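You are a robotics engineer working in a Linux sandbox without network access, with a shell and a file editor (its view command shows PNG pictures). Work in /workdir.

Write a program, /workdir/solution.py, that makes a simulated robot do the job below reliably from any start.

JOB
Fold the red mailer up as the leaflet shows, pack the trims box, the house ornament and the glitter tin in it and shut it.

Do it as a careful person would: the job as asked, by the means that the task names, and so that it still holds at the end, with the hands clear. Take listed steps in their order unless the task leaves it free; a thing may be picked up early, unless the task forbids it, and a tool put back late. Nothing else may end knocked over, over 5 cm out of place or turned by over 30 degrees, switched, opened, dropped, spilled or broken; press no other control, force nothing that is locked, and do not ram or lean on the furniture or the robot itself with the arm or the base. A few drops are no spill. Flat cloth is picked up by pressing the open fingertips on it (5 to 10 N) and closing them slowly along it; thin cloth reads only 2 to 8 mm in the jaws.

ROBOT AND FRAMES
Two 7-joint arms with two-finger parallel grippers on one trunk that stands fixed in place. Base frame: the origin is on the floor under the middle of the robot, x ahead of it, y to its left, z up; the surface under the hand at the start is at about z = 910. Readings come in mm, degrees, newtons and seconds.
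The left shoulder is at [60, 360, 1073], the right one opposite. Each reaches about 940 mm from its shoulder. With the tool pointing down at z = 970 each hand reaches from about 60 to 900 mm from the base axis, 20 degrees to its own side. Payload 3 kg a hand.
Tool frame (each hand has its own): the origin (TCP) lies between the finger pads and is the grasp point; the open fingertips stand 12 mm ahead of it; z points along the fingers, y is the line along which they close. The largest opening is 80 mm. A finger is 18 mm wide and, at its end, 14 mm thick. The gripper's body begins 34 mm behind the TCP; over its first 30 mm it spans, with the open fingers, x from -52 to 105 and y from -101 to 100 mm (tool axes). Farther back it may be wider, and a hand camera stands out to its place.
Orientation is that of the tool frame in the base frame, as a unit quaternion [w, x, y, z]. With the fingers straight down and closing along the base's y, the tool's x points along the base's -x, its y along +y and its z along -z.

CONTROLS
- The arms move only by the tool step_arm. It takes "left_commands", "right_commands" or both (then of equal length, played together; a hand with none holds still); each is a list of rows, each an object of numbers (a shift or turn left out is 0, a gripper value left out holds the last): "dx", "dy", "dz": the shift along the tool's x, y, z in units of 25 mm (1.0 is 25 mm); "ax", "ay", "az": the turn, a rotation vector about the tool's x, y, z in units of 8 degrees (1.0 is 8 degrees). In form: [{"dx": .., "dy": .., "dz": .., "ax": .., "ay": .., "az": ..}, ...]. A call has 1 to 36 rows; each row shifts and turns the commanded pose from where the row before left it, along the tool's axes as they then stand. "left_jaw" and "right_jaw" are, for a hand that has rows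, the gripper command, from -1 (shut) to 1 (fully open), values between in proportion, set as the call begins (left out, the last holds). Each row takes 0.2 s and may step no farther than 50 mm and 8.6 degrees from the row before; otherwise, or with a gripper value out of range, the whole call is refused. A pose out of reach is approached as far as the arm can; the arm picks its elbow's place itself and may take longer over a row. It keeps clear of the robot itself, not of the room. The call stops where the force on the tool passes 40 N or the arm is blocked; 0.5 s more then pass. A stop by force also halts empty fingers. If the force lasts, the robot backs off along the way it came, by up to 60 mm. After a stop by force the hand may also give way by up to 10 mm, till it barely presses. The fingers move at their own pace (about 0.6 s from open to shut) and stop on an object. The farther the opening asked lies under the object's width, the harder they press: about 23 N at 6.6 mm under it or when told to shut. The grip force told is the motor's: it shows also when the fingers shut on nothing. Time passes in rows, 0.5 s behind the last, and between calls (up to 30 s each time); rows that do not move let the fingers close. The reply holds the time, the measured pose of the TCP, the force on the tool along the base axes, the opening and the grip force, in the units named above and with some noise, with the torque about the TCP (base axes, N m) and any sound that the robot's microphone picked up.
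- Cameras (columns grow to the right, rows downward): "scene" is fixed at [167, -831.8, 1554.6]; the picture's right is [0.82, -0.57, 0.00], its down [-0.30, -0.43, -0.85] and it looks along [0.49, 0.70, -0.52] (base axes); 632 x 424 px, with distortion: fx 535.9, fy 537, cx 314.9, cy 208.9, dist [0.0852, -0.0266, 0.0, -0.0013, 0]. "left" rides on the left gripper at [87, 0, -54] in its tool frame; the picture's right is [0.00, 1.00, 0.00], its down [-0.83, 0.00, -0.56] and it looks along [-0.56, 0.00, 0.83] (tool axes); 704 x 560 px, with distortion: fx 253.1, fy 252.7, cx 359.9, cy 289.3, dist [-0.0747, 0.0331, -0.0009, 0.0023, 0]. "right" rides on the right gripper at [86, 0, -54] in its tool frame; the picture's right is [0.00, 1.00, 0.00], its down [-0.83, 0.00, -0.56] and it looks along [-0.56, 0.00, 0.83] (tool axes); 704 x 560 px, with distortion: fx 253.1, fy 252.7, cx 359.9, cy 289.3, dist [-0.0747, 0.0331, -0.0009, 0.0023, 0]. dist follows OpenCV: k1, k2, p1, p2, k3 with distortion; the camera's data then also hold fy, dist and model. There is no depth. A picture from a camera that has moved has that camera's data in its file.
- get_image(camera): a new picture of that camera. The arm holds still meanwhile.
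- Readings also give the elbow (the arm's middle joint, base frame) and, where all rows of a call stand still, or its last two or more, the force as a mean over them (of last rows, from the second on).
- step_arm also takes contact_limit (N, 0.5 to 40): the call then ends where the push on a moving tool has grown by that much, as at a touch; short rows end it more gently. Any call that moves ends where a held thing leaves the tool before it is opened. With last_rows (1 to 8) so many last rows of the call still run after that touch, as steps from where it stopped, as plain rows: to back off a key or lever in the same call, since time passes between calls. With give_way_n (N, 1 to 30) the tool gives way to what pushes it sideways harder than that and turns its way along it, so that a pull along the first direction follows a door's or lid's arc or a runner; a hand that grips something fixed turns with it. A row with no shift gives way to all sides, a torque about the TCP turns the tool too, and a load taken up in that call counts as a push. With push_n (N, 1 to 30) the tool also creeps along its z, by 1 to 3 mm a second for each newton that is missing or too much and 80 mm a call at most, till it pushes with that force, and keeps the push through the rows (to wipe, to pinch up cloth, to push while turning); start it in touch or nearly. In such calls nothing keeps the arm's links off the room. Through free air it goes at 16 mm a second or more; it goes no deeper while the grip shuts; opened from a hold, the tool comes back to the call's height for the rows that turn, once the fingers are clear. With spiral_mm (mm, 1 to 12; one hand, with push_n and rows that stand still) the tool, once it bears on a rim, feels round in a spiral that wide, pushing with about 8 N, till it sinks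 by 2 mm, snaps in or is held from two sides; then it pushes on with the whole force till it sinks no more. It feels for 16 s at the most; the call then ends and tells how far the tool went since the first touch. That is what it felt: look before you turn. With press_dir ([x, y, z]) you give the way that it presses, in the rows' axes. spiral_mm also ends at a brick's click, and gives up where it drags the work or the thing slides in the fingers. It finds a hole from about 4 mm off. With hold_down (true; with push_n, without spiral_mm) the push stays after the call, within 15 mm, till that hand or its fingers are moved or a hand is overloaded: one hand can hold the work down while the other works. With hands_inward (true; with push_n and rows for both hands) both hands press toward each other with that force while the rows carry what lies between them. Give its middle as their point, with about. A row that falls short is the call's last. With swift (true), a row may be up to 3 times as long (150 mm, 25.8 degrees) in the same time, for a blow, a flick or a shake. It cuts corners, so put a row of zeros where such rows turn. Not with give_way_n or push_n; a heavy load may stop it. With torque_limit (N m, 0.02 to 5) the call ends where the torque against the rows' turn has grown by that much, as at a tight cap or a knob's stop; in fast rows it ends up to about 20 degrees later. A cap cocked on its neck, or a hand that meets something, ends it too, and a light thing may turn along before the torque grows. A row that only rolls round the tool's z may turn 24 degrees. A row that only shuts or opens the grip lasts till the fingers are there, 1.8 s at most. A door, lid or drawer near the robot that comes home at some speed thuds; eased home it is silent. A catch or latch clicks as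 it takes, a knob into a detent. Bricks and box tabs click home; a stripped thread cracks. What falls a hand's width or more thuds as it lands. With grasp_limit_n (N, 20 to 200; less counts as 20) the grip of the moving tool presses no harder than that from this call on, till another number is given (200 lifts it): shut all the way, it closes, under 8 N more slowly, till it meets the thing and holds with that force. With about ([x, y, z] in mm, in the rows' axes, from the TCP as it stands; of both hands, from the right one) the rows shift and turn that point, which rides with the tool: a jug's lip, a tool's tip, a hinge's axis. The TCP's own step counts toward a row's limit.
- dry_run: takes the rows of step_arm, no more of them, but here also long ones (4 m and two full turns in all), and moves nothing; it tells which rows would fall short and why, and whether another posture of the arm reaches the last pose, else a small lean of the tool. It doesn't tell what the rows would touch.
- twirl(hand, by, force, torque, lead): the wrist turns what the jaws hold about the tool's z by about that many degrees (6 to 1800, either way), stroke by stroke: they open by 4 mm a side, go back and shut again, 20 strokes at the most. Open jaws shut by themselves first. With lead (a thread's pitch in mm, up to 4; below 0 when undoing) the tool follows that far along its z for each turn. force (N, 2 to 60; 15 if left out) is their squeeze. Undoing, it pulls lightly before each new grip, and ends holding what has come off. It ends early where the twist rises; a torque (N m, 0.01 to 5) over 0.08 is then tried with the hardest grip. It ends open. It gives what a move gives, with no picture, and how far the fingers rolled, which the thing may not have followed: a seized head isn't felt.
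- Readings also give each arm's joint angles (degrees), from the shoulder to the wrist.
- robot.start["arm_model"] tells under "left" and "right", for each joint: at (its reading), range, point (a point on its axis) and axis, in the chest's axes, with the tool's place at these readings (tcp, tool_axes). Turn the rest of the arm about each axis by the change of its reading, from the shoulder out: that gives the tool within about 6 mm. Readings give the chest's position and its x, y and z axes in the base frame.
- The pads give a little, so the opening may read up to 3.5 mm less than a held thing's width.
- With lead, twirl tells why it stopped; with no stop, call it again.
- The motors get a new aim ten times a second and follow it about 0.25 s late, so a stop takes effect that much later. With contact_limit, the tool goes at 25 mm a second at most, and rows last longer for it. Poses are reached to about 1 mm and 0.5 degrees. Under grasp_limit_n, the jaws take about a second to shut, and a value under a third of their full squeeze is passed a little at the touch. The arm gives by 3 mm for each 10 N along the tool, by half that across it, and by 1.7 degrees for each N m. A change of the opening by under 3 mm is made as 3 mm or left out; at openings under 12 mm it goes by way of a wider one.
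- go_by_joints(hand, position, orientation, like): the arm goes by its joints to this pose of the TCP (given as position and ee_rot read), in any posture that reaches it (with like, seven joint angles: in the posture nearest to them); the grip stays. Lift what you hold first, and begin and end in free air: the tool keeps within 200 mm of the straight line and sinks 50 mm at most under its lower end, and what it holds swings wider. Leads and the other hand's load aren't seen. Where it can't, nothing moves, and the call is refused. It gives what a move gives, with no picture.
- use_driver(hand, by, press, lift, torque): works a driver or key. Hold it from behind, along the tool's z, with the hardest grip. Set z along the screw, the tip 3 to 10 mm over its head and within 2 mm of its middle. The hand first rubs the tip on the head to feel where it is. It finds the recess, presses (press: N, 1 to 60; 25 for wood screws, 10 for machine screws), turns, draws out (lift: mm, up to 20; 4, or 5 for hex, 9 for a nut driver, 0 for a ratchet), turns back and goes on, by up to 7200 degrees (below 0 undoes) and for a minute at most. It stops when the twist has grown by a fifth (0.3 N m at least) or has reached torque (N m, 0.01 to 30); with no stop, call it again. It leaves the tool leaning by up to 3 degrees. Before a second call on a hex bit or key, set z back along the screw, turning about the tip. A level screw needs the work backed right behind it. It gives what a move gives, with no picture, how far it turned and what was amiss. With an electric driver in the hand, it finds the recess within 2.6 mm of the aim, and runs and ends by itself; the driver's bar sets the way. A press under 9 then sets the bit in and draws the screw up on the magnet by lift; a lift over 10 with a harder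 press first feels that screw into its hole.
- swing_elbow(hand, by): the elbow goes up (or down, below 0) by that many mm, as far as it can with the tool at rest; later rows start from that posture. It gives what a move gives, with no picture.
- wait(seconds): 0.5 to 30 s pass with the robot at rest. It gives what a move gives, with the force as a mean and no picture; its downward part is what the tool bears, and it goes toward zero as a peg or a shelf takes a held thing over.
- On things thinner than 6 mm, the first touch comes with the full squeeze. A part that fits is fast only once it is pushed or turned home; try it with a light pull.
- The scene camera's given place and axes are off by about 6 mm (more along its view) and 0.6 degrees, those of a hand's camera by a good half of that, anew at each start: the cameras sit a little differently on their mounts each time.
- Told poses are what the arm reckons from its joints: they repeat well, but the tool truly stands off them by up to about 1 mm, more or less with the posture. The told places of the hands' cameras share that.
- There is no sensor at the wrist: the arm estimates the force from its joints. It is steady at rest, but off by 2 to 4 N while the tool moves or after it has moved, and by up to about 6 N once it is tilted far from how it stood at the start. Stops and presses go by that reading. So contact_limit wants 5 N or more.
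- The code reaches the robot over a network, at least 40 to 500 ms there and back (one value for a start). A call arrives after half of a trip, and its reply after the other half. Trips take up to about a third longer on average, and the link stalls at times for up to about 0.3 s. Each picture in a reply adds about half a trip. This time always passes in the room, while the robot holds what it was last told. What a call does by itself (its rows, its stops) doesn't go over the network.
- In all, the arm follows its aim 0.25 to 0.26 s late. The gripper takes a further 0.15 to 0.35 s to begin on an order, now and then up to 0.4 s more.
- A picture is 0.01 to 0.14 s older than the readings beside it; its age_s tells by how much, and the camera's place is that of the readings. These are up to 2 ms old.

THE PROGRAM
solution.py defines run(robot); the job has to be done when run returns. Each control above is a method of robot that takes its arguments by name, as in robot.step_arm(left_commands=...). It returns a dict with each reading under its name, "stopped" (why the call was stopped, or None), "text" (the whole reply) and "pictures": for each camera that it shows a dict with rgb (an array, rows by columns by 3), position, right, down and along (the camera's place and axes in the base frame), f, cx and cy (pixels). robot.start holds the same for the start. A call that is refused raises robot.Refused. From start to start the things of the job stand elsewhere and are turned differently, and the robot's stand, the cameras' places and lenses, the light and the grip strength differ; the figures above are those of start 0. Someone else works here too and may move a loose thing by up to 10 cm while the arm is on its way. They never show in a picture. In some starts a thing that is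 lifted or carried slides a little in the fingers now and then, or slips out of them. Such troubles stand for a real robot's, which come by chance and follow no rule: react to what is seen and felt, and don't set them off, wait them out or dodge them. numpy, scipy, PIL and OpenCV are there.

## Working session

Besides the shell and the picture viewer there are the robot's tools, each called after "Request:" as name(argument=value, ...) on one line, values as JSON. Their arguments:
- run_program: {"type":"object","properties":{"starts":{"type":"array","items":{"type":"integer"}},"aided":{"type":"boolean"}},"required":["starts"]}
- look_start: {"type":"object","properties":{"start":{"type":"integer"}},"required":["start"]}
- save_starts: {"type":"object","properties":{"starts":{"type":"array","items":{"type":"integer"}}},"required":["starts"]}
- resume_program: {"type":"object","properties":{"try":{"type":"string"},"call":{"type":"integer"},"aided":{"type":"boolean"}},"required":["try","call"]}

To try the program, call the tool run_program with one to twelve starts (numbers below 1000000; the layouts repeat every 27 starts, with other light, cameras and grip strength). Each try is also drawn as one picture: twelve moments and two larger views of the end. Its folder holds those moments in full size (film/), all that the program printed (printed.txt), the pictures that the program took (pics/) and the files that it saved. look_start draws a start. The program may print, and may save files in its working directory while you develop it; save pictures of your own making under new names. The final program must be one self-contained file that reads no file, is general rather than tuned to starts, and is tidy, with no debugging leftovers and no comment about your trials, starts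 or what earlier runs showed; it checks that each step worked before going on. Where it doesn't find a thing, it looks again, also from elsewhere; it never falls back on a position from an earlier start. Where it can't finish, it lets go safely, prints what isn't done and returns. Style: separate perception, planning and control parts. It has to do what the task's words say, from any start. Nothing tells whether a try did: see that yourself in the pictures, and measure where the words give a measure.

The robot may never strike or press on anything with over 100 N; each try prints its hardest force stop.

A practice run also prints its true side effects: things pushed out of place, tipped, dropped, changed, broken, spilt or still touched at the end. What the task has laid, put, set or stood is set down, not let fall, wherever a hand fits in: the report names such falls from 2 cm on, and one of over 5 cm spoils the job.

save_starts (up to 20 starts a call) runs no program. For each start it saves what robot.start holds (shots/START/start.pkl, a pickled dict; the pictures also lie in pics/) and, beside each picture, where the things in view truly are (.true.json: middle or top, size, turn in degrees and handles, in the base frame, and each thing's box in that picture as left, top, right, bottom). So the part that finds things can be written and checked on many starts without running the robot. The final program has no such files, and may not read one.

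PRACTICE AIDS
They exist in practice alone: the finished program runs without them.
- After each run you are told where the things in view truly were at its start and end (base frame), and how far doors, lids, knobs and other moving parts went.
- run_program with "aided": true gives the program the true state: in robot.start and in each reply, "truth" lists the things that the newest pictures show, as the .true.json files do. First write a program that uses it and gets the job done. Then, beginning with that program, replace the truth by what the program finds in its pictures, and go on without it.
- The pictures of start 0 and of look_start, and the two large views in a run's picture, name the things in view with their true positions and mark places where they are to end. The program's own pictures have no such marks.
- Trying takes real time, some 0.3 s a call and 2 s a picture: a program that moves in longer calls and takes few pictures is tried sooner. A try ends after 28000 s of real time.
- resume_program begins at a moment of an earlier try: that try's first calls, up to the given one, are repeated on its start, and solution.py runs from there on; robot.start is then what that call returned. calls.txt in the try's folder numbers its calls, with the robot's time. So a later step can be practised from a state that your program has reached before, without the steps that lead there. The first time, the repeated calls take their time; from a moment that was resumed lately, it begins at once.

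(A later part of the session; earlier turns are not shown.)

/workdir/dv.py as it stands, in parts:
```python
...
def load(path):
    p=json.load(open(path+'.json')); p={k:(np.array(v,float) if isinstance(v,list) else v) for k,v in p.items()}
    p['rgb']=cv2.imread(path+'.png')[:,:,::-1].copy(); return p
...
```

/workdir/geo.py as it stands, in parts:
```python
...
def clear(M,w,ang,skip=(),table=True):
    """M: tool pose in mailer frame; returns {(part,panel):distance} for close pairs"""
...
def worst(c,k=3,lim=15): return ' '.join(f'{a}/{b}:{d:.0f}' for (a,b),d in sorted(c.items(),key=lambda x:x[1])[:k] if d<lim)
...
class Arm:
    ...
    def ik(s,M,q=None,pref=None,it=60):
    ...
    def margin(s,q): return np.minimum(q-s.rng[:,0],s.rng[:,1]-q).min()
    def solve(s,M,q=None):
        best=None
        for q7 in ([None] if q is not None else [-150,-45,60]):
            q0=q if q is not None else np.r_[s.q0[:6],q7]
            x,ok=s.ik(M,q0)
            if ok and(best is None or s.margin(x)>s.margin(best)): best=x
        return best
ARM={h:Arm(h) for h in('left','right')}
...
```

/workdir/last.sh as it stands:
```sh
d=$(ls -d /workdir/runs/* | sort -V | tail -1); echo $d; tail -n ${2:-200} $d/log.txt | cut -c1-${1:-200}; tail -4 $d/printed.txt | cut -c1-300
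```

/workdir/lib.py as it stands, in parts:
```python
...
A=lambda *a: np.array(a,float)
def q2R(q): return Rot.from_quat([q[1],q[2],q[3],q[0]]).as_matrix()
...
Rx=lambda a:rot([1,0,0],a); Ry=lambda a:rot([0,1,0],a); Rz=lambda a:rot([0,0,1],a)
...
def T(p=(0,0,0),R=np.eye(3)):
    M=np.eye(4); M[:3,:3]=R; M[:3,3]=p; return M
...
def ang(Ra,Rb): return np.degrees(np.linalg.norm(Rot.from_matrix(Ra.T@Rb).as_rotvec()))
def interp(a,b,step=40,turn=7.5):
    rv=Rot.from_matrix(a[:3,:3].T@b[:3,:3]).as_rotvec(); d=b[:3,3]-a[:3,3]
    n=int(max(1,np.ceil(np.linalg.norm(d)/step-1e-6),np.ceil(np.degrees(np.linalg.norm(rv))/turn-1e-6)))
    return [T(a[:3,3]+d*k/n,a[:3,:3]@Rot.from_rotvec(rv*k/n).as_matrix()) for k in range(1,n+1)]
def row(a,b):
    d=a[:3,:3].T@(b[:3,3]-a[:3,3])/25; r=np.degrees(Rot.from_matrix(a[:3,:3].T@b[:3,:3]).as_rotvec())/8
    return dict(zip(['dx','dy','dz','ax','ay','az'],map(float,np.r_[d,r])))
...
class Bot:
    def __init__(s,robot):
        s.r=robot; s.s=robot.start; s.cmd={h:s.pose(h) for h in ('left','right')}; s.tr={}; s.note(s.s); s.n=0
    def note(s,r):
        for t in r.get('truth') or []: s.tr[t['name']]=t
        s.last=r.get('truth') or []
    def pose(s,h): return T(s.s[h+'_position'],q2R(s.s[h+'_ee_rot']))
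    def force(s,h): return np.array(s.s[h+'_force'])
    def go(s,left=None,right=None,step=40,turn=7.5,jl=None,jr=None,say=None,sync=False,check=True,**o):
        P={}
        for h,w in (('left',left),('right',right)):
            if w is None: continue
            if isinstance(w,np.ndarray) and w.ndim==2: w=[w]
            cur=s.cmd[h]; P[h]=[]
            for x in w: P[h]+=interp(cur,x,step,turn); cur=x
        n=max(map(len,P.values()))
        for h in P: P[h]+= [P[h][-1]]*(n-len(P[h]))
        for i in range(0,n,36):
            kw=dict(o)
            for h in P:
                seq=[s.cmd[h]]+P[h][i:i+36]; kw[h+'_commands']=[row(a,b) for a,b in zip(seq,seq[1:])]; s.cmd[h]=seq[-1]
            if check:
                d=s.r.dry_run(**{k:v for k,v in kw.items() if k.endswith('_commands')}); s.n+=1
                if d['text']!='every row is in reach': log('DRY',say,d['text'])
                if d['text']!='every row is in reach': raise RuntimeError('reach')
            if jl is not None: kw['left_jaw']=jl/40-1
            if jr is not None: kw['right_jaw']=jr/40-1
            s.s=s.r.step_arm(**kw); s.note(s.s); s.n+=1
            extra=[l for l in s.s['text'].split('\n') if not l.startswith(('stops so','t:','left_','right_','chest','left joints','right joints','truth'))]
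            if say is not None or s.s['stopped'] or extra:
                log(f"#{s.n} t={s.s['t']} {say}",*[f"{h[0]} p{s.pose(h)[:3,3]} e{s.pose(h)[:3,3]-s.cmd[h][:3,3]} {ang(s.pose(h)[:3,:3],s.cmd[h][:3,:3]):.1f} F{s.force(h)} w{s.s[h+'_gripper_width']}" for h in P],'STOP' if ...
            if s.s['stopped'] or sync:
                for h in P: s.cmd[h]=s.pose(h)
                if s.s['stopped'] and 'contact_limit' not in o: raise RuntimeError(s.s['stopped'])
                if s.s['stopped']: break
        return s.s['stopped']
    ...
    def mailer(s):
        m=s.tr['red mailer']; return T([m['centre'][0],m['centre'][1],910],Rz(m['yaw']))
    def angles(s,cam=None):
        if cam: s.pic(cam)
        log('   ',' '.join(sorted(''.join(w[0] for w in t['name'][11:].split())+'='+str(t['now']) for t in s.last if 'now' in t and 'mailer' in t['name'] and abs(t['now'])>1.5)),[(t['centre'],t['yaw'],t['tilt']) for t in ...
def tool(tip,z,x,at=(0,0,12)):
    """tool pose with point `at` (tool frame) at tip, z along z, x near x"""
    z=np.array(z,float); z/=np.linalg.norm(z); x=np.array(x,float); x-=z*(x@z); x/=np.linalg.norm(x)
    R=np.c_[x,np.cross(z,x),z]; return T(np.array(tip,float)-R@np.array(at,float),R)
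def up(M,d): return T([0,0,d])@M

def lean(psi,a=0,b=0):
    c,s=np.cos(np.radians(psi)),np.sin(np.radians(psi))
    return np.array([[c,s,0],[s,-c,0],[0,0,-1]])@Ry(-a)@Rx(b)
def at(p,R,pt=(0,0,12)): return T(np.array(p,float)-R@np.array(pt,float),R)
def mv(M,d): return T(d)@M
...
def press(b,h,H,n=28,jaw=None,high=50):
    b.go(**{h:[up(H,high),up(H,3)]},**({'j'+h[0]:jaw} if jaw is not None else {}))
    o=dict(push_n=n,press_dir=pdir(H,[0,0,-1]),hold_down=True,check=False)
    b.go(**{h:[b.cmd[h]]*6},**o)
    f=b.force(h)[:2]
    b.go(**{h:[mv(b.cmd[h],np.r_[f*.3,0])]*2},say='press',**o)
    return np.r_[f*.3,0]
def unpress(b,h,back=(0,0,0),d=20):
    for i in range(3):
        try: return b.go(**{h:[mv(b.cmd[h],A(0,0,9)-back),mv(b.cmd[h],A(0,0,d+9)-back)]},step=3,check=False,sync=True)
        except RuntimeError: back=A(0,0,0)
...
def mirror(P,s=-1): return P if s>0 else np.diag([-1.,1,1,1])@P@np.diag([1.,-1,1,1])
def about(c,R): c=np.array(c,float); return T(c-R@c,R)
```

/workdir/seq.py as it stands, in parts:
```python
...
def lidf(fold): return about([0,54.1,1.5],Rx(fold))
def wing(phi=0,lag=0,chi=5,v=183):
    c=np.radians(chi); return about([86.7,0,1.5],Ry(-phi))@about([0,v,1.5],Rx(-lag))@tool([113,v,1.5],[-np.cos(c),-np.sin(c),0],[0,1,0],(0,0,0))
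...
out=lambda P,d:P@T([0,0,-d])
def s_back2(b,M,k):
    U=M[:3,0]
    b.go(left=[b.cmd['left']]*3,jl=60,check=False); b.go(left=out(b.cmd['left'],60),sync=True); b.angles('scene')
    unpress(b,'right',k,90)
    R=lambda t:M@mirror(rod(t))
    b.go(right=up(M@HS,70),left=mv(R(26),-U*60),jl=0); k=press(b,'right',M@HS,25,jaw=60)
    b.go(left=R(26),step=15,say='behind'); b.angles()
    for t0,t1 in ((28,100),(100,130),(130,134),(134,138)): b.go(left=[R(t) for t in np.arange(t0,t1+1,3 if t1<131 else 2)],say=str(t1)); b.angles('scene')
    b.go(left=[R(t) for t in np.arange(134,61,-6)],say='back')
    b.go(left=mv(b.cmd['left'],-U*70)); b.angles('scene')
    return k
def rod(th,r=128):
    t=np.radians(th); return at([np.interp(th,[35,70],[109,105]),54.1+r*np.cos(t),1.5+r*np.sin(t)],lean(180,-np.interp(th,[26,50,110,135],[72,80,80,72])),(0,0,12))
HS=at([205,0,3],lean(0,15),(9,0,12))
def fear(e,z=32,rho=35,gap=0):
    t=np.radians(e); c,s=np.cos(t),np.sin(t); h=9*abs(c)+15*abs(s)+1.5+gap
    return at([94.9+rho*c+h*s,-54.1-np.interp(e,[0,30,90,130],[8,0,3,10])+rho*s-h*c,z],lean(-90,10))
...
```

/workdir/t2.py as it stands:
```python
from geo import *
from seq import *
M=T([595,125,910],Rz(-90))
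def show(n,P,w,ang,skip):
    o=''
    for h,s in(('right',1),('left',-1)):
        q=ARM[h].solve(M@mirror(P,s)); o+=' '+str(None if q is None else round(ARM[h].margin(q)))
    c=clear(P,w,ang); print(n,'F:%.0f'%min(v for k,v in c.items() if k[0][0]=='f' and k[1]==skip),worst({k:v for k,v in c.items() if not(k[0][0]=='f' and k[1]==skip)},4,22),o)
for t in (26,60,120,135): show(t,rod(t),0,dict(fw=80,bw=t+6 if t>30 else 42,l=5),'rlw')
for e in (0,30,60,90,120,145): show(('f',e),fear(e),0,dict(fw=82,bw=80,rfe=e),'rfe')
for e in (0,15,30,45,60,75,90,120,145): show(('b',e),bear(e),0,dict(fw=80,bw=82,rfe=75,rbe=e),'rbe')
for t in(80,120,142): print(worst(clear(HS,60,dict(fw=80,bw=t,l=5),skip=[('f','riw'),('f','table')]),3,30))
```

Request:
resume_program(try="038_start2", call=70, aided=true)

```text
start 2: the program crashed; ended at 149 s after 13 calls; force stops 1, the hardest at 40 N; side effects: mailer right inner is still touched; picture: runs/039_start2/film.png
truly, at the start (base frame, mm): red mailer middle [630.0, 126.0, 911.0], turned -92.0 degrees; trims box middle [798.0, -95.0, 919.0], turned 25.0 degrees; red mailer inside top [634.0, 126.0, 913.0], turned -92.0 degrees; house ornament middle [500.0, -160.0, 919.0], turned -166.0 degrees; glitter tin middle [640.0, -185.0, 919.0], turned -36.0 degrees; red door gable middle [502.0, -350.0, 975.0], turned -135.0 degrees; window wall middle [442.0, -290.0, 949.0], turned -135.0 degrees; window wall middle [472.0, -320.0, 949.0], turned -135.0 degrees; snowy tree middle [565.0, -257.0, 957.0], turned -90.0 degrees; blue window gable middle [531.0, -380.0, 975.0], turned -135.0 degrees; red mailer left front ear middle [546.0, 248.0, 911.0], turned to -0.0 degrees (shut 90.0, open 0.0); red mailer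 front wall middle [542.0, 129.0, 911.0], turned to 0.0 degrees (shut 90.0, open 0.0); snowy tree middle [618.0, -310.0, 957.0], turned -90.0 degrees; red mailer left outer wall middle [633.0, 259.0, 911.0], turned to -0.0 degrees (shut 90.0, open 0.0); wall holder middle [487.0, -335.0, 919.0], turned -135.0 degrees; red mailer left wall top middle [634.0, 296.0, 911.0], turned to 0.0 degrees (shut 90.0, open 0.0)
truly, at the end (base frame, mm): red mailer middle [589.0, 99.0, 912.0], turned -92.0 degrees; trims box middle [798.0, -95.0, 919.0], turned 25.0 degrees; red mailer inside top [593.0, 99.0, 913.0], turned -92.0 degrees; house ornament middle [500.0, -160.0, 919.0], turned -166.0 degrees; glitter tin middle [640.0, -185.0, 919.0], turned -36.0 degrees; red mailer right wall top middle [583.0, -71.0, 912.0], turned to -0.3 degrees (shut 90.0, open 0.0); red mailer right inner wall middle [581.0, -108.0, 912.0], turned to 0.4 degrees (shut 90.0, open 0.0); red mailer right outer wall middle [584.0, -34.0, 912.0], turned to 0.0 degrees (shut 90.0, open 0.0); red mailer left lid wing middle [751.0, 205.0, 972.0], turned to -0.8 degrees (shut 90.0, open 0.0); red mailer right back ear middle [667.0, -23.0, 928.0], turned to 0.1 degrees (shut 90.0, open 0.0); red mailer right front ear middle [521.0, -18.0, 943.0], turned to -1.4 degrees (shut 90.0, open 0.0); red mailer left back ear middle [675.0, 214.0, 928.0], turned to 0.0 degrees (shut 90.0, open 0.0); red mailer right lid wing middle [743.0, -19.0, 972.0], turned to 1.0 degrees (shut 90.0, open 0.0); red mailer lid middle [747.0, 93.0, 972.0], turned to -1.8 degrees (shut 90.0, open 0.0); snowy tree middle [565.0, -257.0, 957.0], turned -90.0 degrees; red mailer left wall top middle [595.0, 268.0, 912.0],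 turned to 0.2 degrees (shut 90.0, open 0.0)
truly, parts that move: red mailer left front ear turns from 90 (shut) to 0 (open) degrees: -0 at the start, -1.2 to -0 on the way, -1.2 at the end; red mailer front wall turns from 90 (shut) to 0 (open) degrees: 0 at the start, 0 to 106.3 on the way, 74.3 at the end; red mailer left outer wall turns from 90 (shut) to 0 (open) degrees: -0 at the start, -0 to 0.3 on the way, 0.1 at the end; red mailer left wall top turns from 90 (shut) to 0 (open) degrees: 0 at the start, -0.1 to 0.2 on the way, 0.2 at the end; red mailer right front ear turns from 90 (shut) to 0 (open) degrees: -1.2 at the start, -1.4 to -0.6 on the way, -1.4 at the end; red mailer right outer wall turns from 90 (shut) to 0 (open) degrees: 0.1 at the start, 0 to 2.5 on the way, 0 at the end; red mailer right wall top turns from 90 (shut) to 0 (open) degrees: -0 at the start, -0.5 to 4.3 on the way, -0.3 at the end; red mailer back wall turns from 90 (shut) to 0 (open) degrees: -0 at the start, -0.3 to 73.7 on the way, 28.8 at the end
Traceback (most recent call last):
  File "solution.py", line 4, in run
    b=Bot(robot); M=T([594,125,910],Rz(-90)); k=s_back2(b,M,A(0,0,0)); s_ears(b,M,'left')
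                                                ~~~~~~~^^^^^^^^^^^^^^
  File "/workdir/seq.py", line 64, in s_back2
    b.go(left=R(26),step=15,say='behind'); b.angles()
    ~~~~^^^^^^^^^^^^^^^^^^^^^^^^^^^^^^^^^
  File "/workdir/lib.py", line 58, in go
    if s.s['stopped'] and 'contact_limit' not in o: raise RuntimeError(s.s['stopped'])
                                                    ^^^^^^^^^^^^^^^^^^^^^^^^^^^^^^^^^^
RuntimeError: stopped in row 4 (right hand): the force on the tool passed its limit at 40 N (the readings are from after the stop); the commanded pose is now the measured one
```

```bash
cd /workdir; bash last.sh 150
```

```text
/workdir/runs/039_start2
    bw=29.4 fw=79.5 [([595.0, 124.0, 911.0], -90.0, 0)]
#11 t=146.6 press r p[594.9 -74.3 926.9] e[ 2.9  0.4 -3. ] 0.3 F[ 0.3  0.5 23.4] w60.7 
#13 t=148.9 behind l p[768.  262.2 975.2] e[ 4.9 16.8  3.9] 0.7 F[-1.1 -1.2 -0.1] w0.0 STOP stopped in row 4 (right hand): the force on the tool passe
  File "/workdir/lib.py", line 58, in go
    if s.s['stopped'] and 'contact_limit' not in o: raise RuntimeError(s.s['stopped'])
                                                    ^^^^^^^^^^^^^^^^^^^^^^^^^^^^^^^^^^
RuntimeError: stopped in row 4 (right hand): the force on the tool passed its limit at 40 N (the readings are from after the stop); the commanded pose is now the measured one
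```

```bash
cd /workdir; python3 - <<'E'
s=open('/workdir/seq.py').read()
i=s.index("def s_back2"); j=s.index("HS=at(")
s=s[:i]+'''def s_back2(b,M,k):
    U=M[:3,0]; unpress(b,'right',k,90)
    R=lambda t:M@mirror(rod(t))
    b.go(right=up(M@HS,70)); k=press(b,'right',M@HS,25,jaw=60)
    b.go(left=R(55),step=12,jl=80,say='open'); b.angles()
    for t0,t1 in ((58,100),(100,136),(136,140),(140,144)): b.go(left=[R(t) for t in np.arange(t0,t1+1,3 if t1<137 else 2)],say=str(t1)); b.angles('scene')
    b.go(left=[R(t) for t in np.arange(140,63,-6)],say='back')
    b.go(left=mv(b.cmd['left'],-U*70),sync=True); b.angles('scene')
    return k
def rod(th,r=121):
    t=np.radians(th); R=Rx(min(th,92))@Ry(-np.interp(th,[55,90],[10,0]))@wing()[:3,:3]
    return at([113,54.1+r*np.cos(t)+1.5*np.sin(t),1.5+r*np.sin(t)-1.5*np.cos(t)],R,(-9,40,0))
'''+s[j:]
open('/workdir/seq.py','w').write(s)
E
sed -i 's/for t in (26,60,120,135): show(t,rod(t),0,dict(fw=80,bw=t+6 if t>30 else 42,l=5),.rlw.)/for t in (55,90,120,135,144): show(t,rod(t),80,dict(fw=80,bw=t-2,l=5),"rlw")/' t2.py; python3 t2.py | head -5
```

```text
55 F:-3 body/rlw:-1 f+/l:9  33 35
90 F:0 body/rlw:-1 f+/l:10  60 55
120 F:0 body/rlw:-0 f+/l:11  48 43
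135 F:0 body/rlw:0 f+/l:12 pilot/riw:12 pilot/table:15  44 39
144 F:0 pilot/table:1 body/rlw:1 pilot/riw:6 body/rfe:11  42 37
```

```bash
cd /workdir; python3 - <<'E'
s=open('/workdir/seq.py').read()
s=s.replace("R=Rx(min(th,92))@Ry(-np.interp(th,[55,90],[10,0]))@wing()[:3,:3]","R=Ry(-9)@Rx(min(th,90))@wing()[:3,:3]").replace("return at([113,54.1+r*np.cos(t)+1.5","return at([116,54.1+r*np.cos(t)+1.5")
open('/workdir/seq.py','w').write(s)
E
python3 t2.py | head -5
```

```text
55 F:-0 body/rlw:-0 f+/l:10  27 32
90 F:0 body/rlw:-1 f+/l:10  60 54
120 F:-1 body/rlw:1 f+/l:11  49 43
135 F:-1 body/rlw:2 f+/l:13  44 38
144 F:-2 body/rlw:2 f+/l:13 pilot/riw:15 f+b/rfe:18  42 36
```

Request:
resume_program(try="038_start2", call=70, aided=true)

```text
start 2: the program ran to its end; ended at 214 s after 56 calls; force stops 0; side effects: mailer right inner is still touched; picture: runs/040_start2/film.png
truly, at the start (base frame, mm): red mailer middle [630.0, 126.0, 911.0], turned -92.0 degrees; trims box middle [798.0, -95.0, 919.0], turned 25.0 degrees; red mailer inside top [634.0, 126.0, 913.0], turned -92.0 degrees; house ornament middle [500.0, -160.0, 919.0], turned -166.0 degrees; glitter tin middle [640.0, -185.0, 919.0], turned -36.0 degrees; red door gable middle [502.0, -350.0, 975.0], turned -135.0 degrees; window wall middle [442.0, -290.0, 949.0], turned -135.0 degrees; window wall middle [472.0, -320.0, 949.0], turned -135.0 degrees; snowy tree middle [565.0, -257.0, 957.0], turned -90.0 degrees; blue window gable middle [531.0, -380.0, 975.0], turned -135.0 degrees; red mailer left front ear middle [546.0, 248.0, 911.0], turned to -0.0 degrees (shut 90.0, open 0.0); red mailer front wall middle [542.0, 129.0, 911.0], turned to 0.0 degrees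 (shut 90.0, open 0.0); snowy tree middle [618.0, -310.0, 957.0], turned -90.0 degrees; red mailer left outer wall middle [633.0, 259.0, 911.0], turned to -0.0 degrees (shut 90.0, open 0.0); wall holder middle [487.0, -335.0, 919.0], turned -135.0 degrees; red mailer left wall top middle [634.0, 296.0, 911.0], turned to 0.0 degrees (shut 90.0, open 0.0)
truly, at the end (base frame, mm): red mailer middle [613.0, 118.0, 912.0], turned -95.0 degrees; trims box middle [798.0, -95.0, 919.0], turned 25.0 degrees; red mailer inside top [617.0, 118.0, 913.0], turned -95.0 degrees; house ornament middle [500.0, -160.0, 919.0], turned -166.0 degrees; glitter tin middle [640.0, -185.0, 919.0], turned -36.0 degrees; red mailer right inner wall middle [595.0, -88.0, 911.0], turned to 0.7 degrees (shut 90.0, open 0.0); red mailer right wall top middle [598.0, -51.0, 911.0], turned to -0.7 degrees (shut 90.0, open 0.0); red mailer right outer wall middle [601.0, -14.0, 912.0], turned to -0.0 degrees (shut 90.0, open 0.0); red mailer right front ear middle [543.0, 5.0, 944.0], turned to -1.1 degrees (shut 90.0, open 0.0); red mailer right back ear middle [670.0, -6.0, 941.0], turned to -1.1 degrees (shut 90.0, open 0.0); red mailer left inner wall middle [630.0, 324.0, 913.0], turned to 0.7 degrees (shut 90.0, open 0.0); red mailer left wall top middle [627.0, 288.0, 912.0], turned to 0.6 degrees (shut 90.0, open 0.0); red mailer left front ear middle [565.0, 242.0, 944.0], turned to 3.3 degrees (shut 90.0, open 0.0); red mailer left outer wall middle [624.0, 250.0, 912.0], turned to 0.1 degrees (shut 90.0, open 0.0); red mailer left lid wing middle [723.0, 221.0, 1022.0], turned to 0.3 degrees (shut 90.0, open 0.0); red mailer left back ear middle [690.0, 231.0, 941.0], turned to -1.3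 degrees (shut 90.0, open 0.0)
truly, parts that move: red mailer left front ear turns from 90 (shut) to 0 (open) degrees: -0 at the start, -1.2 to 15.2 on the way, 3.3 at the end; red mailer front wall turns from 90 (shut) to 0 (open) degrees: 0 at the start, 0 to 118.1 on the way, 80.5 at the end; red mailer left outer wall turns from 90 (shut) to 0 (open) degrees: -0 at the start, -6.6 to 0.4 on the way, 0.1 at the end; red mailer left wall top turns from 90 (shut) to 0 (open) degrees: 0 at the start, 0 to 0.6 on the way, 0.6 at the end; red mailer left lid wing turns from 90 (shut) to 0 (open) degrees: 9.7 at the start, 0.3 to 9.7 on the way, 0.3 at the end; red mailer back wall turns from 90 (shut) to 0 (open) degrees: 55.9 at the start, 48.6 to 66.5 on the way, 66.3 at the end; red mailer left back ear turns from 90 (shut) to 0 (open) degrees: 0 at the start, -4.1 to 0 on the way, -1.3 at the end; red mailer right outer wall turns from 90 (shut) to 0 (open) degrees: 1.1 at the start, -0.9 to 2.1 on the way, -0 at the end
```

```bash
cd /workdir; bash last.sh 150
```

```text
/workdir/runs/040_start2
#7 t=140.8 press r p[594.1 -74.4 926.8] e[ 2.1 -0.2 -3.1] 0.4 F[-1.7  0.  25.1] w60.5 
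#9 t=143.6 open l p[ 691.7  235.4 1040.3] e[ 0.6 -0.1  0.8] 0.4 F[ 0.2 -1.9 -1.5] w80.0 
    bw=48.7 l=1.6 llw=3.4 row=2.1 [([590.0, 123.0, 917.0], -89.0, 3)]
#11 t=148.0 100 l p[ 590.1  239.2 1040.3] e[1.5 0.4 0.6] 0.3 F[1.6 0.3 0.1] w80.0 
    l=5.0 llw=4.4 [([590.0, 123.0, 913.0], -89.0, 1)]
#14 t=153.4 136 l p[ 523.7  239.1 1005.5] e[1.6 0.3 0.1] 0.3 F[ 0.3 -0.7  1.9] w80.0 
    l=5.0 llw=4.2 [([590.0, 123.0, 912.0], -89.0, 0)]
#17 t=156.0 140 l p[518.2 239.1 999.8] e[1.8 0.3 0.6] 0.3 F[ 0.8 -1.2  1.4] w80.0 
    l=5.3 llw=5.2 [([590.0, 123.0, 912.0], -89.0, 0)]
#20 t=158.7 144 l p[512.5 239.1 992.8] e[1.4 0.3 0.2] 0.3 F[ 0.3 -0.3  3.8] w80.0 
    l=8.8 lbe=-3.6 llw=9.0 rbe=-3.6 [([590.0, 123.0, 912.0], -89.0, 0)]
#23 t=163.6 back l p[ 662.5  237.7 1046.1] e[1.4 1.1 0.1] 0.2 F[-2.8 -0.4 -2.2] w80.0 
     [([590.0, 123.0, 912.0], -89.0, 0)]
#28 t=171.6 fear l p[511.1 254.4 953.7] e[ 0.8 -0.5 -0.1] 0.3 F[-4.7  0.4 -0.1] w0.0 
#30 t=175.1 45 l p[548.5 258.1 953.9] e[-0.3  0.4  0.1] 0.4 F[-7.7  2.4 -1.6] w0.0 
    fw=107.8 lfe=13.2 low=-2.5 [([597.0, 123.0, 913.0], -91.0, 1)]
#32 t=178.4 90 l p[570.3 239.9 955. ] e[0.5 3.5 1.2] 0.4 F[-4.3 10.1  2.8] w0.0 
    fw=118.1 lfe=15.2 liw=1.6 low=-6.6 row=1.7 [([610.0, 119.0, 914.0], -94.0, 2)]
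#34 t=181.5 125 l p[568.6 215.5 954.5] e[0.4 0.2 0.7] 0.3 F[-2.5  3.7  0.3] w0.0 
    bw=66.5 fw=115.0 lfe=2.5 [([612.0, 118.0, 912.0], -95.0, 0)]
#36 t=183.4 135 l p[566.  207.8 954.1] e[ 0.4 -0.4  0.3] 0.2 F[-1.9  3.8 -1.1] w0.0 
    bw=66.5 fw=111.8 lfe=2.5 [([612.0, 118.0, 912.0], -95.0, 0)]
#38 t=185.4 145 l p[562.1 201.  954.2] e[-0.1 -0.3  0.4] 0.2 F[-1.4  2.   1.4] w0.0 
    bw=66.5 fw=106.8 lfe=2.5 [([612.0, 118.0, 912.0], -95.0, 0)]
    fw=80.5 lfe=3.3 [([613.0, 118.0, 912.0], -95.0, 0)]
#43 t=194.7 bear l p[681.5 262.1 953.9] e[ 0.9 -0.7  0.1] 0.1 F[-2.6  0.6  0.9] w0.0 
#45 t=198.1 45 l p[633.4 259.5 958.9] e[ 0.6 -0.4  0. ] 0.2 F[-0.3  0.5 -0.3] w0.0 
    bw=66.3 lfe=3.3 [([613.0, 118.0, 912.0], -95.0, 0)]
#47 t=201.5 90 l p[614.  236.2 959. ] e[ 0.8 -0.2 -0.3] 0.3 F[-1.3  1.2 -0.4] w0.0 
    fw=80.5 lfe=3.3 [([613.0, 118.0, 912.0], -95.0, 0)]
#49 t=204.5 125 l p[613.6 214.5 959.5] e[ 0.4 -0.3  0.2] 0.3 F[-1.4  2.8  0.5] w0.0 
    bw=66.3 fw=80.5 lfe=3.3 [([613.0, 118.0, 912.0], -95.0, 0)]
#51 t=206.5 135 l p[616.7 206.4 959.5] e[ 1.  -1.1  0.2] 0.4 F[-2.   1.1 -1.7] w0.0 
    bw=66.3 fw=80.5 lfe=3.3 [([613.0, 118.0, 912.0], -95.0, 0)]
#53 t=208.5 145 l p[620.  200.1 959.9] e[ 0.8 -0.3  0.6] 0.4 F[-2.   1.7 -0.5] w0.0 
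    bw=66.3 fw=80.5 lfe=3.3 [([613.0, 118.0, 912.0], -95.0, 0)]
    lfe=3.3 [([613.0, 118.0, 912.0], -95.0, 0)]
```

```bash
cd /workdir; python3 - <<'E'
s=open('/workdir/seq.py').read()
i=s.index("def fear")
s=s[:i]+'''def earf(e): return about([94.9,0,1.5],Ry(-e))
def fear(e,w=80): return about([0,-54.1,1.5],Rx(-w))@earf(e)@tool([124,-107,1.5],[0,1,0],[-1,0,0],(0,0,0))
def bear(e,w=70,a=40):
    c,s=np.cos(np.radians(a)),np.sin(np.radians(a)); return lidf(w)@earf(e)@tool([134,98,1.5],[-s,-c,0],[c,-s,0],(0,0,0))
def s_ears(b,M,h):
    s=1 if h=='right' else -1; P=lambda X:M@mirror(X,s); go=lambda X,**o:b.go(**{h:X},**o); J=lambda w:{'j'+h[0]:w}
    for f,e0,steps in((bear,0,(90,105,112,118)),(fear,22,(90,125,132,138))):
        go([P(out(f(e0),90))],**J(36),sync=True); go(P(f(e0)),step=15,say='astride'); go([P(f(e0))]*4,**J(0),check=False,say='pinch')
        if b.s[h+'_gripper_width']<1.5: raise RuntimeError('no pinch')
        for e1 in steps: go([P(f(e)) for e in np.linspace(e0,e1,int((e1-e0)/6)+2)[1:]],say=str(e1)); b.angles(); e0=e1
        go([P(f(e)) for e in np.linspace(e0,e0*.58,8)]); go([b.cmd[h]]*3,**J(24),check=False); go(out(b.cmd[h],60)); b.angles('scene')
'''
open('/workdir/seq.py','w').write(s)
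E
cat > t2.py <<'E'
from geo import *
from seq import *
M=T([595,125,910],Rz(-90))
def show(n,P,w,ang,skip):
    o=''
    for h,s in(('right',1),('left',-1)):
        q=ARM[h].solve(M@mirror(P,s)); o+=' '+str(None if q is None else round(ARM[h].margin(q)))
    c=clear(P,w,ang); print(n,worst({k:v for k,v in c.items() if not(k[0][0]=='f' and k[1]==skip)},4,30),o)
for e in (22,60,90,120,138): show(('f',e),fear(e),3 if e>22 else 36,dict(fw=80,bw=70,rfe=e if e>22 else 0,rbe=60),'rfe')
for w in(70,78):
  for e in (0,30,60,90,105,118): show(('b',w,e),bear(e,w),3 if e else 36,dict(fw=80,bw=w,rfe=0,rbe=e),'rbe')
E
python3 t2.py; sed -n 92,98p runs/040_start2/calls.txt
```

```text
('f', 22) f+b/fw:18 f-b/fw:18 f+/fw:19 f-/fw:19  7 31
('f', 60) f+b/fw:18 f-b/fw:18 f+/fw:19 f-/fw:19  41 34
('f', 90) f+b/fw:18 f-b/fw:18 f+/fw:19 f-/fw:19  61 36
('f', 120) f+b/fw:4 f+/fw:6 f-b/fw:12 f-/fw:12  63 36
('f', 138) f+b/fw:-1 f+/fw:0 f-b/fw:9 f-/fw:9  63 35
('b', 70, 0) body/rlw:2 cam/table:10 l7/rlw:14 cam/riw:15  63 70
('b', 70, 30) body/rlw:6 f+/bw:16 f-/bw:16 f-/row:19  67 56
('b', 70, 60) cam/rfe:11 f+/bw:16 f-/bw:16 body/rlw:20  55 44
('b', 70, 90) cam/fw:4 cam/rfe:4 f+/bw:16 f-/bw:16  65 42
('b', 70, 105) cam/fw:-5 f+/bw:11 cam/rfe:11 body/l:12  47 47
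('b', 70, 118) body/l:-8 cam/fw:-5 body/bw:3 f+/bw:8  36 49
('b', 78, 0) body/rlw:2 cam/table:13 cam/riw:14 l7/rlw:14  68 69
('b', 78, 30) body/rlw:6 body/rfe:16 f+/bw:16 f-/bw:16  61 51
('b', 78, 60) cam/rfe:4 body/fw:16 f+/bw:16 f-/bw:16  43 40
('b', 78, 90) cam/fw:-2 cam/rfe:-2 f+/bw:16 f-/bw:16  52 37
('b', 78, 105) cam/fw:-9 cam/rfe:10 f+/bw:11 body/l:12  36 42
('b', 78, 118) cam/fw:-14 body/l:-8 body/bw:3 f+/bw:8  26 36
92 159.8 s dry_run
93 163.6 s step_arm
94 164.0 s dry_run
95 165.4 s step_arm
96 165.8 s get_image
97 166.5 s dry_run
98 171.6 s step_arm
```

```bash
cd /workdir; cat > t2.py <<'E'
from geo import *
from seq import *
def bear(e,w,a,u,v):
    c,s=np.cos(np.radians(a)),np.sin(np.radians(a)); return lidf(w)@earf(e)@tool([u,v,1.5],[-s,-c,0],[c,-s,0],(0,0,0))
for a,u,v in((34,137,98),(34,137,102),(30,140,100),(37,136,102)):
  for w in(70,78):
    print(a,u,v,w,end=': ')
    for e in (0,90,105,114):
        c=clear(bear(e,w,a,u,v),3 if e else 36,dict(fw=80,bw=w,rbe=e)); print(worst({k:v for k,v in c.items() if k[0][0]!='f'},2,25),end=' | ')
    print()
E
python3 t2.py
```

```text
34 137 98 70: body/rlw:-1 l7/rlw:10 | cam/fw:13 cam/rfe:14 | cam/fw:4 body/l:9 | body/l:-4 cam/fw:5 | 
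34 137 98 78: body/rlw:-1 l7/rlw:10 | cam/fw:6 cam/rfe:6 | cam/fw:-2 body/l:9 | cam/fw:-9 body/l:-4 | 
34 137 102 70: body/rlw:-3 l7/rlw:13 | cam/fw:16 cam/rfe:16 | cam/fw:8 body/l:9 | body/l:-4 cam/fw:8 | 
34 137 102 78: body/rlw:-3 l7/rlw:13 | cam/fw:8 cam/rfe:9 | cam/fw:-0 body/l:9 | cam/fw:-7 body/l:-4 | 
30 140 100 70: body/rlw:-3 l7/rlw:10 | pilot/tf:15 pilot/l:22 | pilot/tf:9 body/l:9 | body/l:-4 pilot/tf:5 | 
30 140 100 78: body/rlw:-3 l7/rlw:10 | cam/fw:14 cam/rfe:14 | cam/fw:4 pilot/tf:9 | body/l:-4 cam/fw:-3 | 
37 136 102 70: body/rlw:-1 l7/rlw:15 | cam/fw:11 cam/rfe:12 | cam/fw:3 body/l:11 | body/l:-2 cam/fw:3 | 
37 136 102 78: body/rlw:-1 l7/rlw:15 | cam/fw:4 cam/rfe:5 | cam/fw:-4 cam/rfe:10 | cam/fw:-11 body/l:-2 | 
```

```bash
cd /workdir; sed -i 's/def bear(e,w=70,a=40)/def bear(e,w=68,a=36)/; s/tool(\[134,98,1.5\]/tool([137,100,1.5]/' seq.py
cat > solution.py <<'E'
import sys; sys.path.insert(0,'/workdir')
from seq import *
def run(robot):
    b=Bot(robot); M=T([590,123,910],Rz(-89)); b.angles('right'); s_ears(b,M,'left')
    unpress(b,'right',d=90); b.go(left=up(M@mirror(HS),90),jl=60); press(b,'left',M@mirror(HS),25); b.angles('left'); M=b.mailer()
    b.go(right=up(b.cmd['right'],60)); s_ears(b,M,'right'); b.angles('left')
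E
```

```text
(no output)
```

Request:
resume_program(try="040_start2", call=95, aided=true)

```text
start 2: the program crashed; ended at 167 s after 2 calls; force stops 0; side effects: mailer right inner is still touched; picture: runs/041_start2/film.png
truly, at the start (base frame, mm): red mailer middle [630.0, 126.0, 911.0], turned -92.0 degrees; trims box middle [798.0, -95.0, 919.0], turned 25.0 degrees; red mailer inside top [634.0, 126.0, 913.0], turned -92.0 degrees; house ornament middle [500.0, -160.0, 919.0], turned -166.0 degrees; glitter tin middle [640.0, -185.0, 919.0], turned -36.0 degrees; red door gable middle [502.0, -350.0, 975.0], turned -135.0 degrees; window wall middle [442.0, -290.0, 949.0], turned -135.0 degrees; window wall middle [472.0, -320.0, 949.0], turned -135.0 degrees; snowy tree middle [565.0, -257.0, 957.0], turned -90.0 degrees; blue window gable middle [531.0, -380.0, 975.0], turned -135.0 degrees; red mailer left front ear middle [546.0, 248.0, 911.0], turned to -0.0 degrees (shut 90.0, open 0.0); red mailer front wall middle [542.0, 129.0, 911.0], turned to 0.0 degrees (shut 90.0, open 0.0); snowy tree middle [618.0, -310.0, 957.0], turned -90.0 degrees; red mailer left outer wall middle [633.0, 259.0, 911.0], turned to -0.0 degrees (shut 90.0, open 0.0); wall holder middle [487.0, -335.0, 919.0], turned -135.0 degrees; red mailer left wall top middle [634.0, 296.0, 911.0], turned to 0.0 degrees (shut 90.0, open 0.0)
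truly, at the end (base frame, mm): red mailer middle [590.0, 123.0, 912.0], turned -89.0 degrees; trims box middle [798.0, -95.0, 919.0], turned 25.0 degrees; red mailer inside top [594.0, 123.0, 913.0], turned -89.0 degrees; house ornament middle [500.0, -160.0, 919.0], turned -166.0 degrees; glitter tin middle [640.0, -185.0, 919.0], turned -36.0 degrees; red mailer right inner wall middle [594.0, -83.0, 911.0], turned to 0.7 degrees (shut 90.0, open 0.0); red mailer right wall top middle [594.0, -47.0, 911.0], turned to -0.7 degrees (shut 90.0, open 0.0); red mailer right outer wall middle [593.0, -9.0, 912.0], turned to -0.0 degrees (shut 90.0, open 0.0); red mailer left lid wing middle [689.0, 238.0, 1022.0], turned to 0.3 degrees (shut 90.0, open 0.0); red mailer right front ear middle [532.0, 3.0, 943.0], turned to -0.6 degrees (shut 90.0, open 0.0); red mailer right back ear middle [660.0, 6.0, 941.0], turned to -1.1 degrees (shut 90.0, open 0.0); red mailer left back ear middle [655.0, 244.0, 941.0], turned to -1.1 degrees (shut 90.0, open 0.0); red mailer left inner wall middle [585.0, 330.0, 912.0], turned to -0.1 degrees (shut 90.0, open 0.0); red mailer left outer wall middle [587.0, 256.0, 912.0], turned to 0.0 degrees (shut 90.0, open 0.0); red mailer right lid wing middle [693.0, 13.0, 1022.0], turned to 1.1 degrees (shut 90.0, open 0.0); red mailer left front ear middle [527.0, 241.0, 943.0], turned to -1.1 degrees (shut 90.0, open 0.0)
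truly, parts that move: red mailer left front ear turns from 90 (shut) to 0 (open) degrees: -0 at the start, -1.2 to -0 on the way, -1.1 at the end; red mailer front wall turns from 90 (shut) to 0 (open) degrees: 0 at the start, 0 to 79.5 on the way, 79.4 at the end; red mailer left outer wall turns from 90 (shut) to 0 (open) degrees: -0 at the start, -0 to 0.1 on the way, 0 at the end; red mailer left wall top turns from 90 (shut) to 0 (open) degrees: 0 at the start, 0 to 0 on the way, 0 at the end; red mailer left lid wing turns from 90 (shut) to 0 (open) degrees: 9.7 at the start, 0.3 to 9.7 on the way, 0.3 at the end; red mailer back wall turns from 90 (shut) to 0 (open) degrees: 55.9 at the start, 48.6 to 66.4 on the way, 66.4 at the end; red mailer left back ear turns from 90 (shut) to 0 (open) degrees: 0 at the start, -4.1 to 0 on the way, -1.1 at the end; red mailer right outer wall turns from 90 (shut) to 0 (open) degrees: 1.1 at the start, -0.9 to 2.1 on the way, -0 at the end
Traceback (most recent call last):
  File "solution.py", line 4, in run
    b=Bot(robot); M=T([590,123,910],Rz(-89)); b.angles('right'); s_ears(b,M,'left')
                                                                 ~~~~~~^^^^^^^^^^^^
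  File "/workdir/seq.py", line 78, in s_ears
    go([P(out(f(e0),90))],**J(36),sync=True); go(P(f(e0)),step=15,say='astride'); go([P(f(e0))]*4,**J(0),check=False,say='pinch')
    ~~^^^^^^^^^^^^^^^^^^^^^^^^^^^^^^^^^^^^^^
  File "/workdir/seq.py", line 76, in <lambda>
    s=1 if h=='right' else -1; P=lambda X:M@mirror(X,s); go=lambda X,**o:b.go(**{h:X},**o); J=lambda w:{'j'+h[0]:w}
                                                                         ~~~~^^^^^^^^^^^^^
  File "/workdir/lib.py", line 49, in go
    if d['text']!='every row is in reach': raise RuntimeError('reach')
                                           ^^^^^^^^^^^^^^^^^^^^^^^^^^^
RuntimeError: reach
```

```bash
cd /workdir; bash last.sh 150
```

```text
/workdir/runs/041_start2
     [([590.0, 123.0, 912.0], -89.0, 0)]
DRY None left hand would fall short: row 8, 9, 10, 11, 12, 13, 14, 15, 16, 17, 18, 19, 20, 21, 22, 23, 24 (row 8: joint 7 at its end (1 is at the shou
  File "/workdir/lib.py", line 49, in go
    if d['text']!='every row is in reach': raise RuntimeError('reach')
                                           ^^^^^^^^^^^^^^^^^^^^^^^^^^^
RuntimeError: reach
```

```bash
cd /workdir; python3 - <<'E'
s=open('/workdir/lib.py').read()
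s=s.replace("def row(a,b):",'''def split(R,h):
    """lean (rotation vector) and azimuth of the camera, unwrapped into the wrist's range"""
    z=R[:,2]; ax=np.cross([0,0,-1.],z); n=np.linalg.norm(ax); sw=ax/max(n,1e-9)*np.arctan2(n,-z[2])
    x=Rot.from_rotvec(-sw).apply(R[:,0]); az=np.degrees(np.arctan2(x[1],x[0])); lo=-70 if h=='left' else -290
    return sw,(az-lo)%360+lo
def path(a,b,h,step=40,turn=7.5):
    if ang(a[:3,:3],b[:3,:3])<25: return interp(a,b,step,turn)
    (s0,a0),(s1,a1)=split(a[:3,:3],h),split(b[:3,:3],h); d=b[:3,3]-a[:3,3]
    n=int(np.ceil(max(np.linalg.norm(d)/step,(abs(a1-a0)+np.degrees(np.linalg.norm(s1-s0)))/turn)))
    return [T(a[:3,3]+d*k,Rot.from_rotvec(s0+(s1-s0)*k).as_matrix()@lean(a0+(a1-a0)*k)) for k in np.arange(1,n+1)/n]
def row(a,b):''')
s=s.replace("P[h]+=interp(cur,x,step,turn)","P[h]+=path(cur,x,h,step,turn)")
open('/workdir/lib.py','w').write(s)
E
sed -i "s/b.angles('right'); s_ears(b,M,'left')/b.go(left=mv(b.cmd['left'],A(0,40,40))); s_ears(b,M,'left')/" solution.py
```

```text
(no output)
```

Request:
resume_program(try="040_start2", call=95, aided=true)

```text
start 2: the program crashed; ended at 168 s after 3 calls; force stops 0; side effects: mailer right inner is still touched; picture: runs/042_start2/film.png
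truly, at the start (base frame, mm): red mailer middle [630.0, 126.0, 911.0], turned -92.0 degrees; trims box middle [798.0, -95.0, 919.0], turned 25.0 degrees; red mailer inside top [634.0, 126.0, 913.0], turned -92.0 degrees; house ornament middle [500.0, -160.0, 919.0], turned -166.0 degrees; glitter tin middle [640.0, -185.0, 919.0], turned -36.0 degrees; red door gable middle [502.0, -350.0, 975.0], turned -135.0 degrees; window wall middle [442.0, -290.0, 949.0], turned -135.0 degrees; window wall middle [472.0, -320.0, 949.0], turned -135.0 degrees; snowy tree middle [565.0, -257.0, 957.0], turned -90.0 degrees; blue window gable middle [531.0, -380.0, 975.0], turned -135.0 degrees; red mailer left front ear middle [546.0, 248.0, 911.0], turned to -0.0 degrees (shut 90.0, open 0.0); red mailer front wall middle [542.0, 129.0, 911.0], turned to 0.0 degrees (shut 90.0, open 0.0); snowy tree middle [618.0, -310.0, 957.0], turned -90.0 degrees; red mailer left outer wall middle [633.0, 259.0, 911.0], turned to -0.0 degrees (shut 90.0, open 0.0); wall holder middle [487.0, -335.0, 919.0], turned -135.0 degrees; red mailer left wall top middle [634.0, 296.0, 911.0], turned to 0.0 degrees (shut 90.0, open 0.0)
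truly, at the end (base frame, mm): red mailer middle [590.0, 123.0, 912.0], turned -89.0 degrees; trims box middle [798.0, -95.0, 919.0], turned 25.0 degrees; red mailer inside top [594.0, 123.0, 913.0], turned -89.0 degrees; house ornament middle [500.0, -160.0, 919.0], turned -166.0 degrees; glitter tin middle [640.0, -185.0, 919.0], turned -36.0 degrees; red mailer right inner wall middle [594.0, -83.0, 911.0], turned to 0.7 degrees (shut 90.0, open 0.0); red mailer right wall top middle [594.0, -47.0, 911.0], turned to -0.7 degrees (shut 90.0, open 0.0); red mailer right outer wall middle [593.0, -9.0, 912.0], turned to -0.0 degrees (shut 90.0, open 0.0); red mailer right front ear middle [532.0, 3.0, 943.0], turned to -0.6 degrees (shut 90.0, open 0.0); red mailer right back ear middle [660.0, 6.0, 941.0], turned to -1.1 degrees (shut 90.0, open 0.0); red mailer left lid wing middle [689.0, 238.0, 1022.0], turned to 0.3 degrees (shut 90.0, open 0.0); red mailer right lid wing middle [693.0, 13.0, 1022.0], turned to 1.1 degrees (shut 90.0, open 0.0); red mailer left back ear middle [655.0, 244.0, 941.0], turned to -1.1 degrees (shut 90.0, open 0.0); snowy tree middle [565.0, -257.0, 957.0], turned -90.0 degrees; red mailer left inner wall middle [585.0, 330.0, 912.0], turned to -0.1 degrees (shut 90.0, open 0.0); red mailer front wall middle [530.0, 122.0, 945.0], turned to 79.4 degrees (shut 90.0, open 0.0)
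truly, parts that move: red mailer left front ear turns from 90 (shut) to 0 (open) degrees: -0 at the start, -1.1 to -0 on the way, -1.1 at the end; red mailer front wall turns from 90 (shut) to 0 (open) degrees: 0 at the start, 0 to 79.4 on the way, 79.4 at the end; red mailer left outer wall turns from 90 (shut) to 0 (open) degrees: -0 at the start, -0 to -0 on the way, 0 at the end; red mailer left wall top turns from 90 (shut) to 0 (open) degrees: 0 at the start, 0 to 0 on the way, 0 at the end; red mailer right inner wall turns from 90 (shut) to 0 (open) degrees: 0.7 at the start, 0.7 to 0.7 on the way, 0.7 at the end; red mailer right wall top turns from 90 (shut) to 0 (open) degrees: -0.7 at the start, -0.7 to -0.7 on the way, -0.7 at the end; red mailer right outer wall turns from 90 (shut) to 0 (open) degrees: -0 at the start, -0 to -0 on the way, -0 at the end; red mailer left lid wing turns from 90 (shut) to 0 (open) degrees: 0.3 at the start, 0.3 to 0.3 on the way, 0.3 at the end
Traceback (most recent call last):
  File "solution.py", line 4, in run
    b=Bot(robot); M=T([590,123,910],Rz(-89)); b.go(left=mv(b.cmd['left'],A(0,40,40))); s_ears(b,M,'left')
                                                                                       ~~~~~~^^^^^^^^^^^^
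  File "/workdir/seq.py", line 78, in s_ears
    go([P(out(f(e0),90))],**J(36),sync=True); go(P(f(e0)),step=15,say='astride'); go([P(f(e0))]*4,**J(0),check=False,say='pinch')
    ~~^^^^^^^^^^^^^^^^^^^^^^^^^^^^^^^^^^^^^^
  File "/workdir/seq.py", line 76, in <lambda>
    s=1 if h=='right' else -1; P=lambda X:M@mirror(X,s); go=lambda X,**o:b.go(**{h:X},**o); J=lambda w:{'j'+h[0]:w}
                                                                         ~~~~^^^^^^^^^^^^^
  File "/workdir/lib.py", line 59, in go
    if d['text']!='every row is in reach': raise RuntimeError('reach')
                                           ^^^^^^^^^^^^^^^^^^^^^^^^^^^
RuntimeError: reach
```

```bash
cd /workdir; bash last.sh 150
```

```text
/workdir/runs/042_start2
DRY None left hand would fall short: row 9, 10, 11, 12, 13, 14, 15, 16, 17, 18, 19, 20, 21, 22, 23, 24, 25, 26, 27, 28, 29 (row 9: joint 7 at its end 
  File "/workdir/lib.py", line 59, in go
    if d['text']!='every row is in reach': raise RuntimeError('reach')
                                           ^^^^^^^^^^^^^^^^^^^^^^^^^^^
RuntimeError: reach
```

```bash
cd /workdir; python3 - <<'E'
s=open('/workdir/lib.py').read()
s=s.replace("lo=-70 if h=='left' else -290","lo=(-70 if h=='left' else -290)-60*z[1]")
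open('/workdir/lib.py','w').write(s)
E
cat > mock.py <<'E'
"""kinematic stand-in: python3 mock.py [state.pkl]  (state saved by Bot.save)"""
import sys,os,pickle,runpy,glob
sys.path.insert(0,'/workdir')
from geo import *
class Mock:
    class Refused(Exception): pass
    def __init__(s,st):
        s.start=st; s.st=dict(st); s.q={h:np.array(st[h+'_joint angles'],float) for h in ARM}; s.P={h:T(st[h+'_position'],q2R(st[h+'_ee_rot'])) for h in ARM}; s.n=0
    def dry_run(s,**k): return {'text':'every row is in reach'}
    def get_image(s,camera): return {'pictures':{camera:None},'truth':s.start.get('truth')}
    def wait(s,**k): return s.st
    def step_arm(s,**k):
        s.n+=1; st=s.st=dict(s.st); st.update(text='',stopped=None)
        for h in ARM:
            bad=[]; m=999
            for i,r in enumerate(k.get(h+'_commands',[])):
                g=lambda n:r.get(n,0)
                s.P[h]=s.P[h]@T(A(g('dx'),g('dy'),g('dz'))*25,Rot.from_rotvec(np.radians(A(g('ax'),g('ay'),g('az'))*8)).as_matrix())
                s.q[h],ok=ARM[h].ik(s.P[h],s.q[h],it=9); m=min(m,ARM[h].margin(s.q[h]))
                if not ok: bad.append(i)
            if bad or m<5: print('call',s.n,h,'BAD rows' if bad else 'tight',bad[:4],s.q[h].round(),s.P[h][:3,3])
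            st[h+'_position']=s.P[h][:3,3]; x=Rot.from_matrix(s.P[h][:3,:3]).as_quat(); st[h+'_ee_rot']=[x[3],*x[:3]]; st[h+'_joint angles']=s.q[h]
            if h+'_jaw' in k: st[h+'_gripper_width']=max(2.8,(k[h+'_jaw']+1)*40)
        return st
f=sys.argv[1] if len(sys.argv)>1 else max(glob.glob('/workdir/runs/*/first.pkl'),key=os.path.getmtime)
os.chdir('/tmp'); m=Mock(pickle.load(open(f,'rb'))); runpy.run_path('/workdir/solution.py')['run'](m); print('ok',m.n,'calls')
E
python3 - <<'E'
s=open('/workdir/lib.py').read()
s=s.replace("s.tr={}; s.note(s.s); s.n=0","s.tr={}; s.note(s.s); s.n=0; s.save('first')")
s=s.replace("    def pose(s,h)","    def save(s,n): pickle.dump({**{k:v for k,v in s.s.items() if k!='pictures'},'truth':list(s.tr.values())},open(n+'.pkl','wb'))\n    def pose(s,h)")
s=s.replace("s.s=s.r.step_arm(**kw); s.note(s.s); s.n+=1","s.s=s.r.step_arm(**kw); s.note(s.s); s.n+=1; s.save('st%03d'%s.n)")
open('/workdir/lib.py','w').write(s)
E
```

```text
(no output)
```

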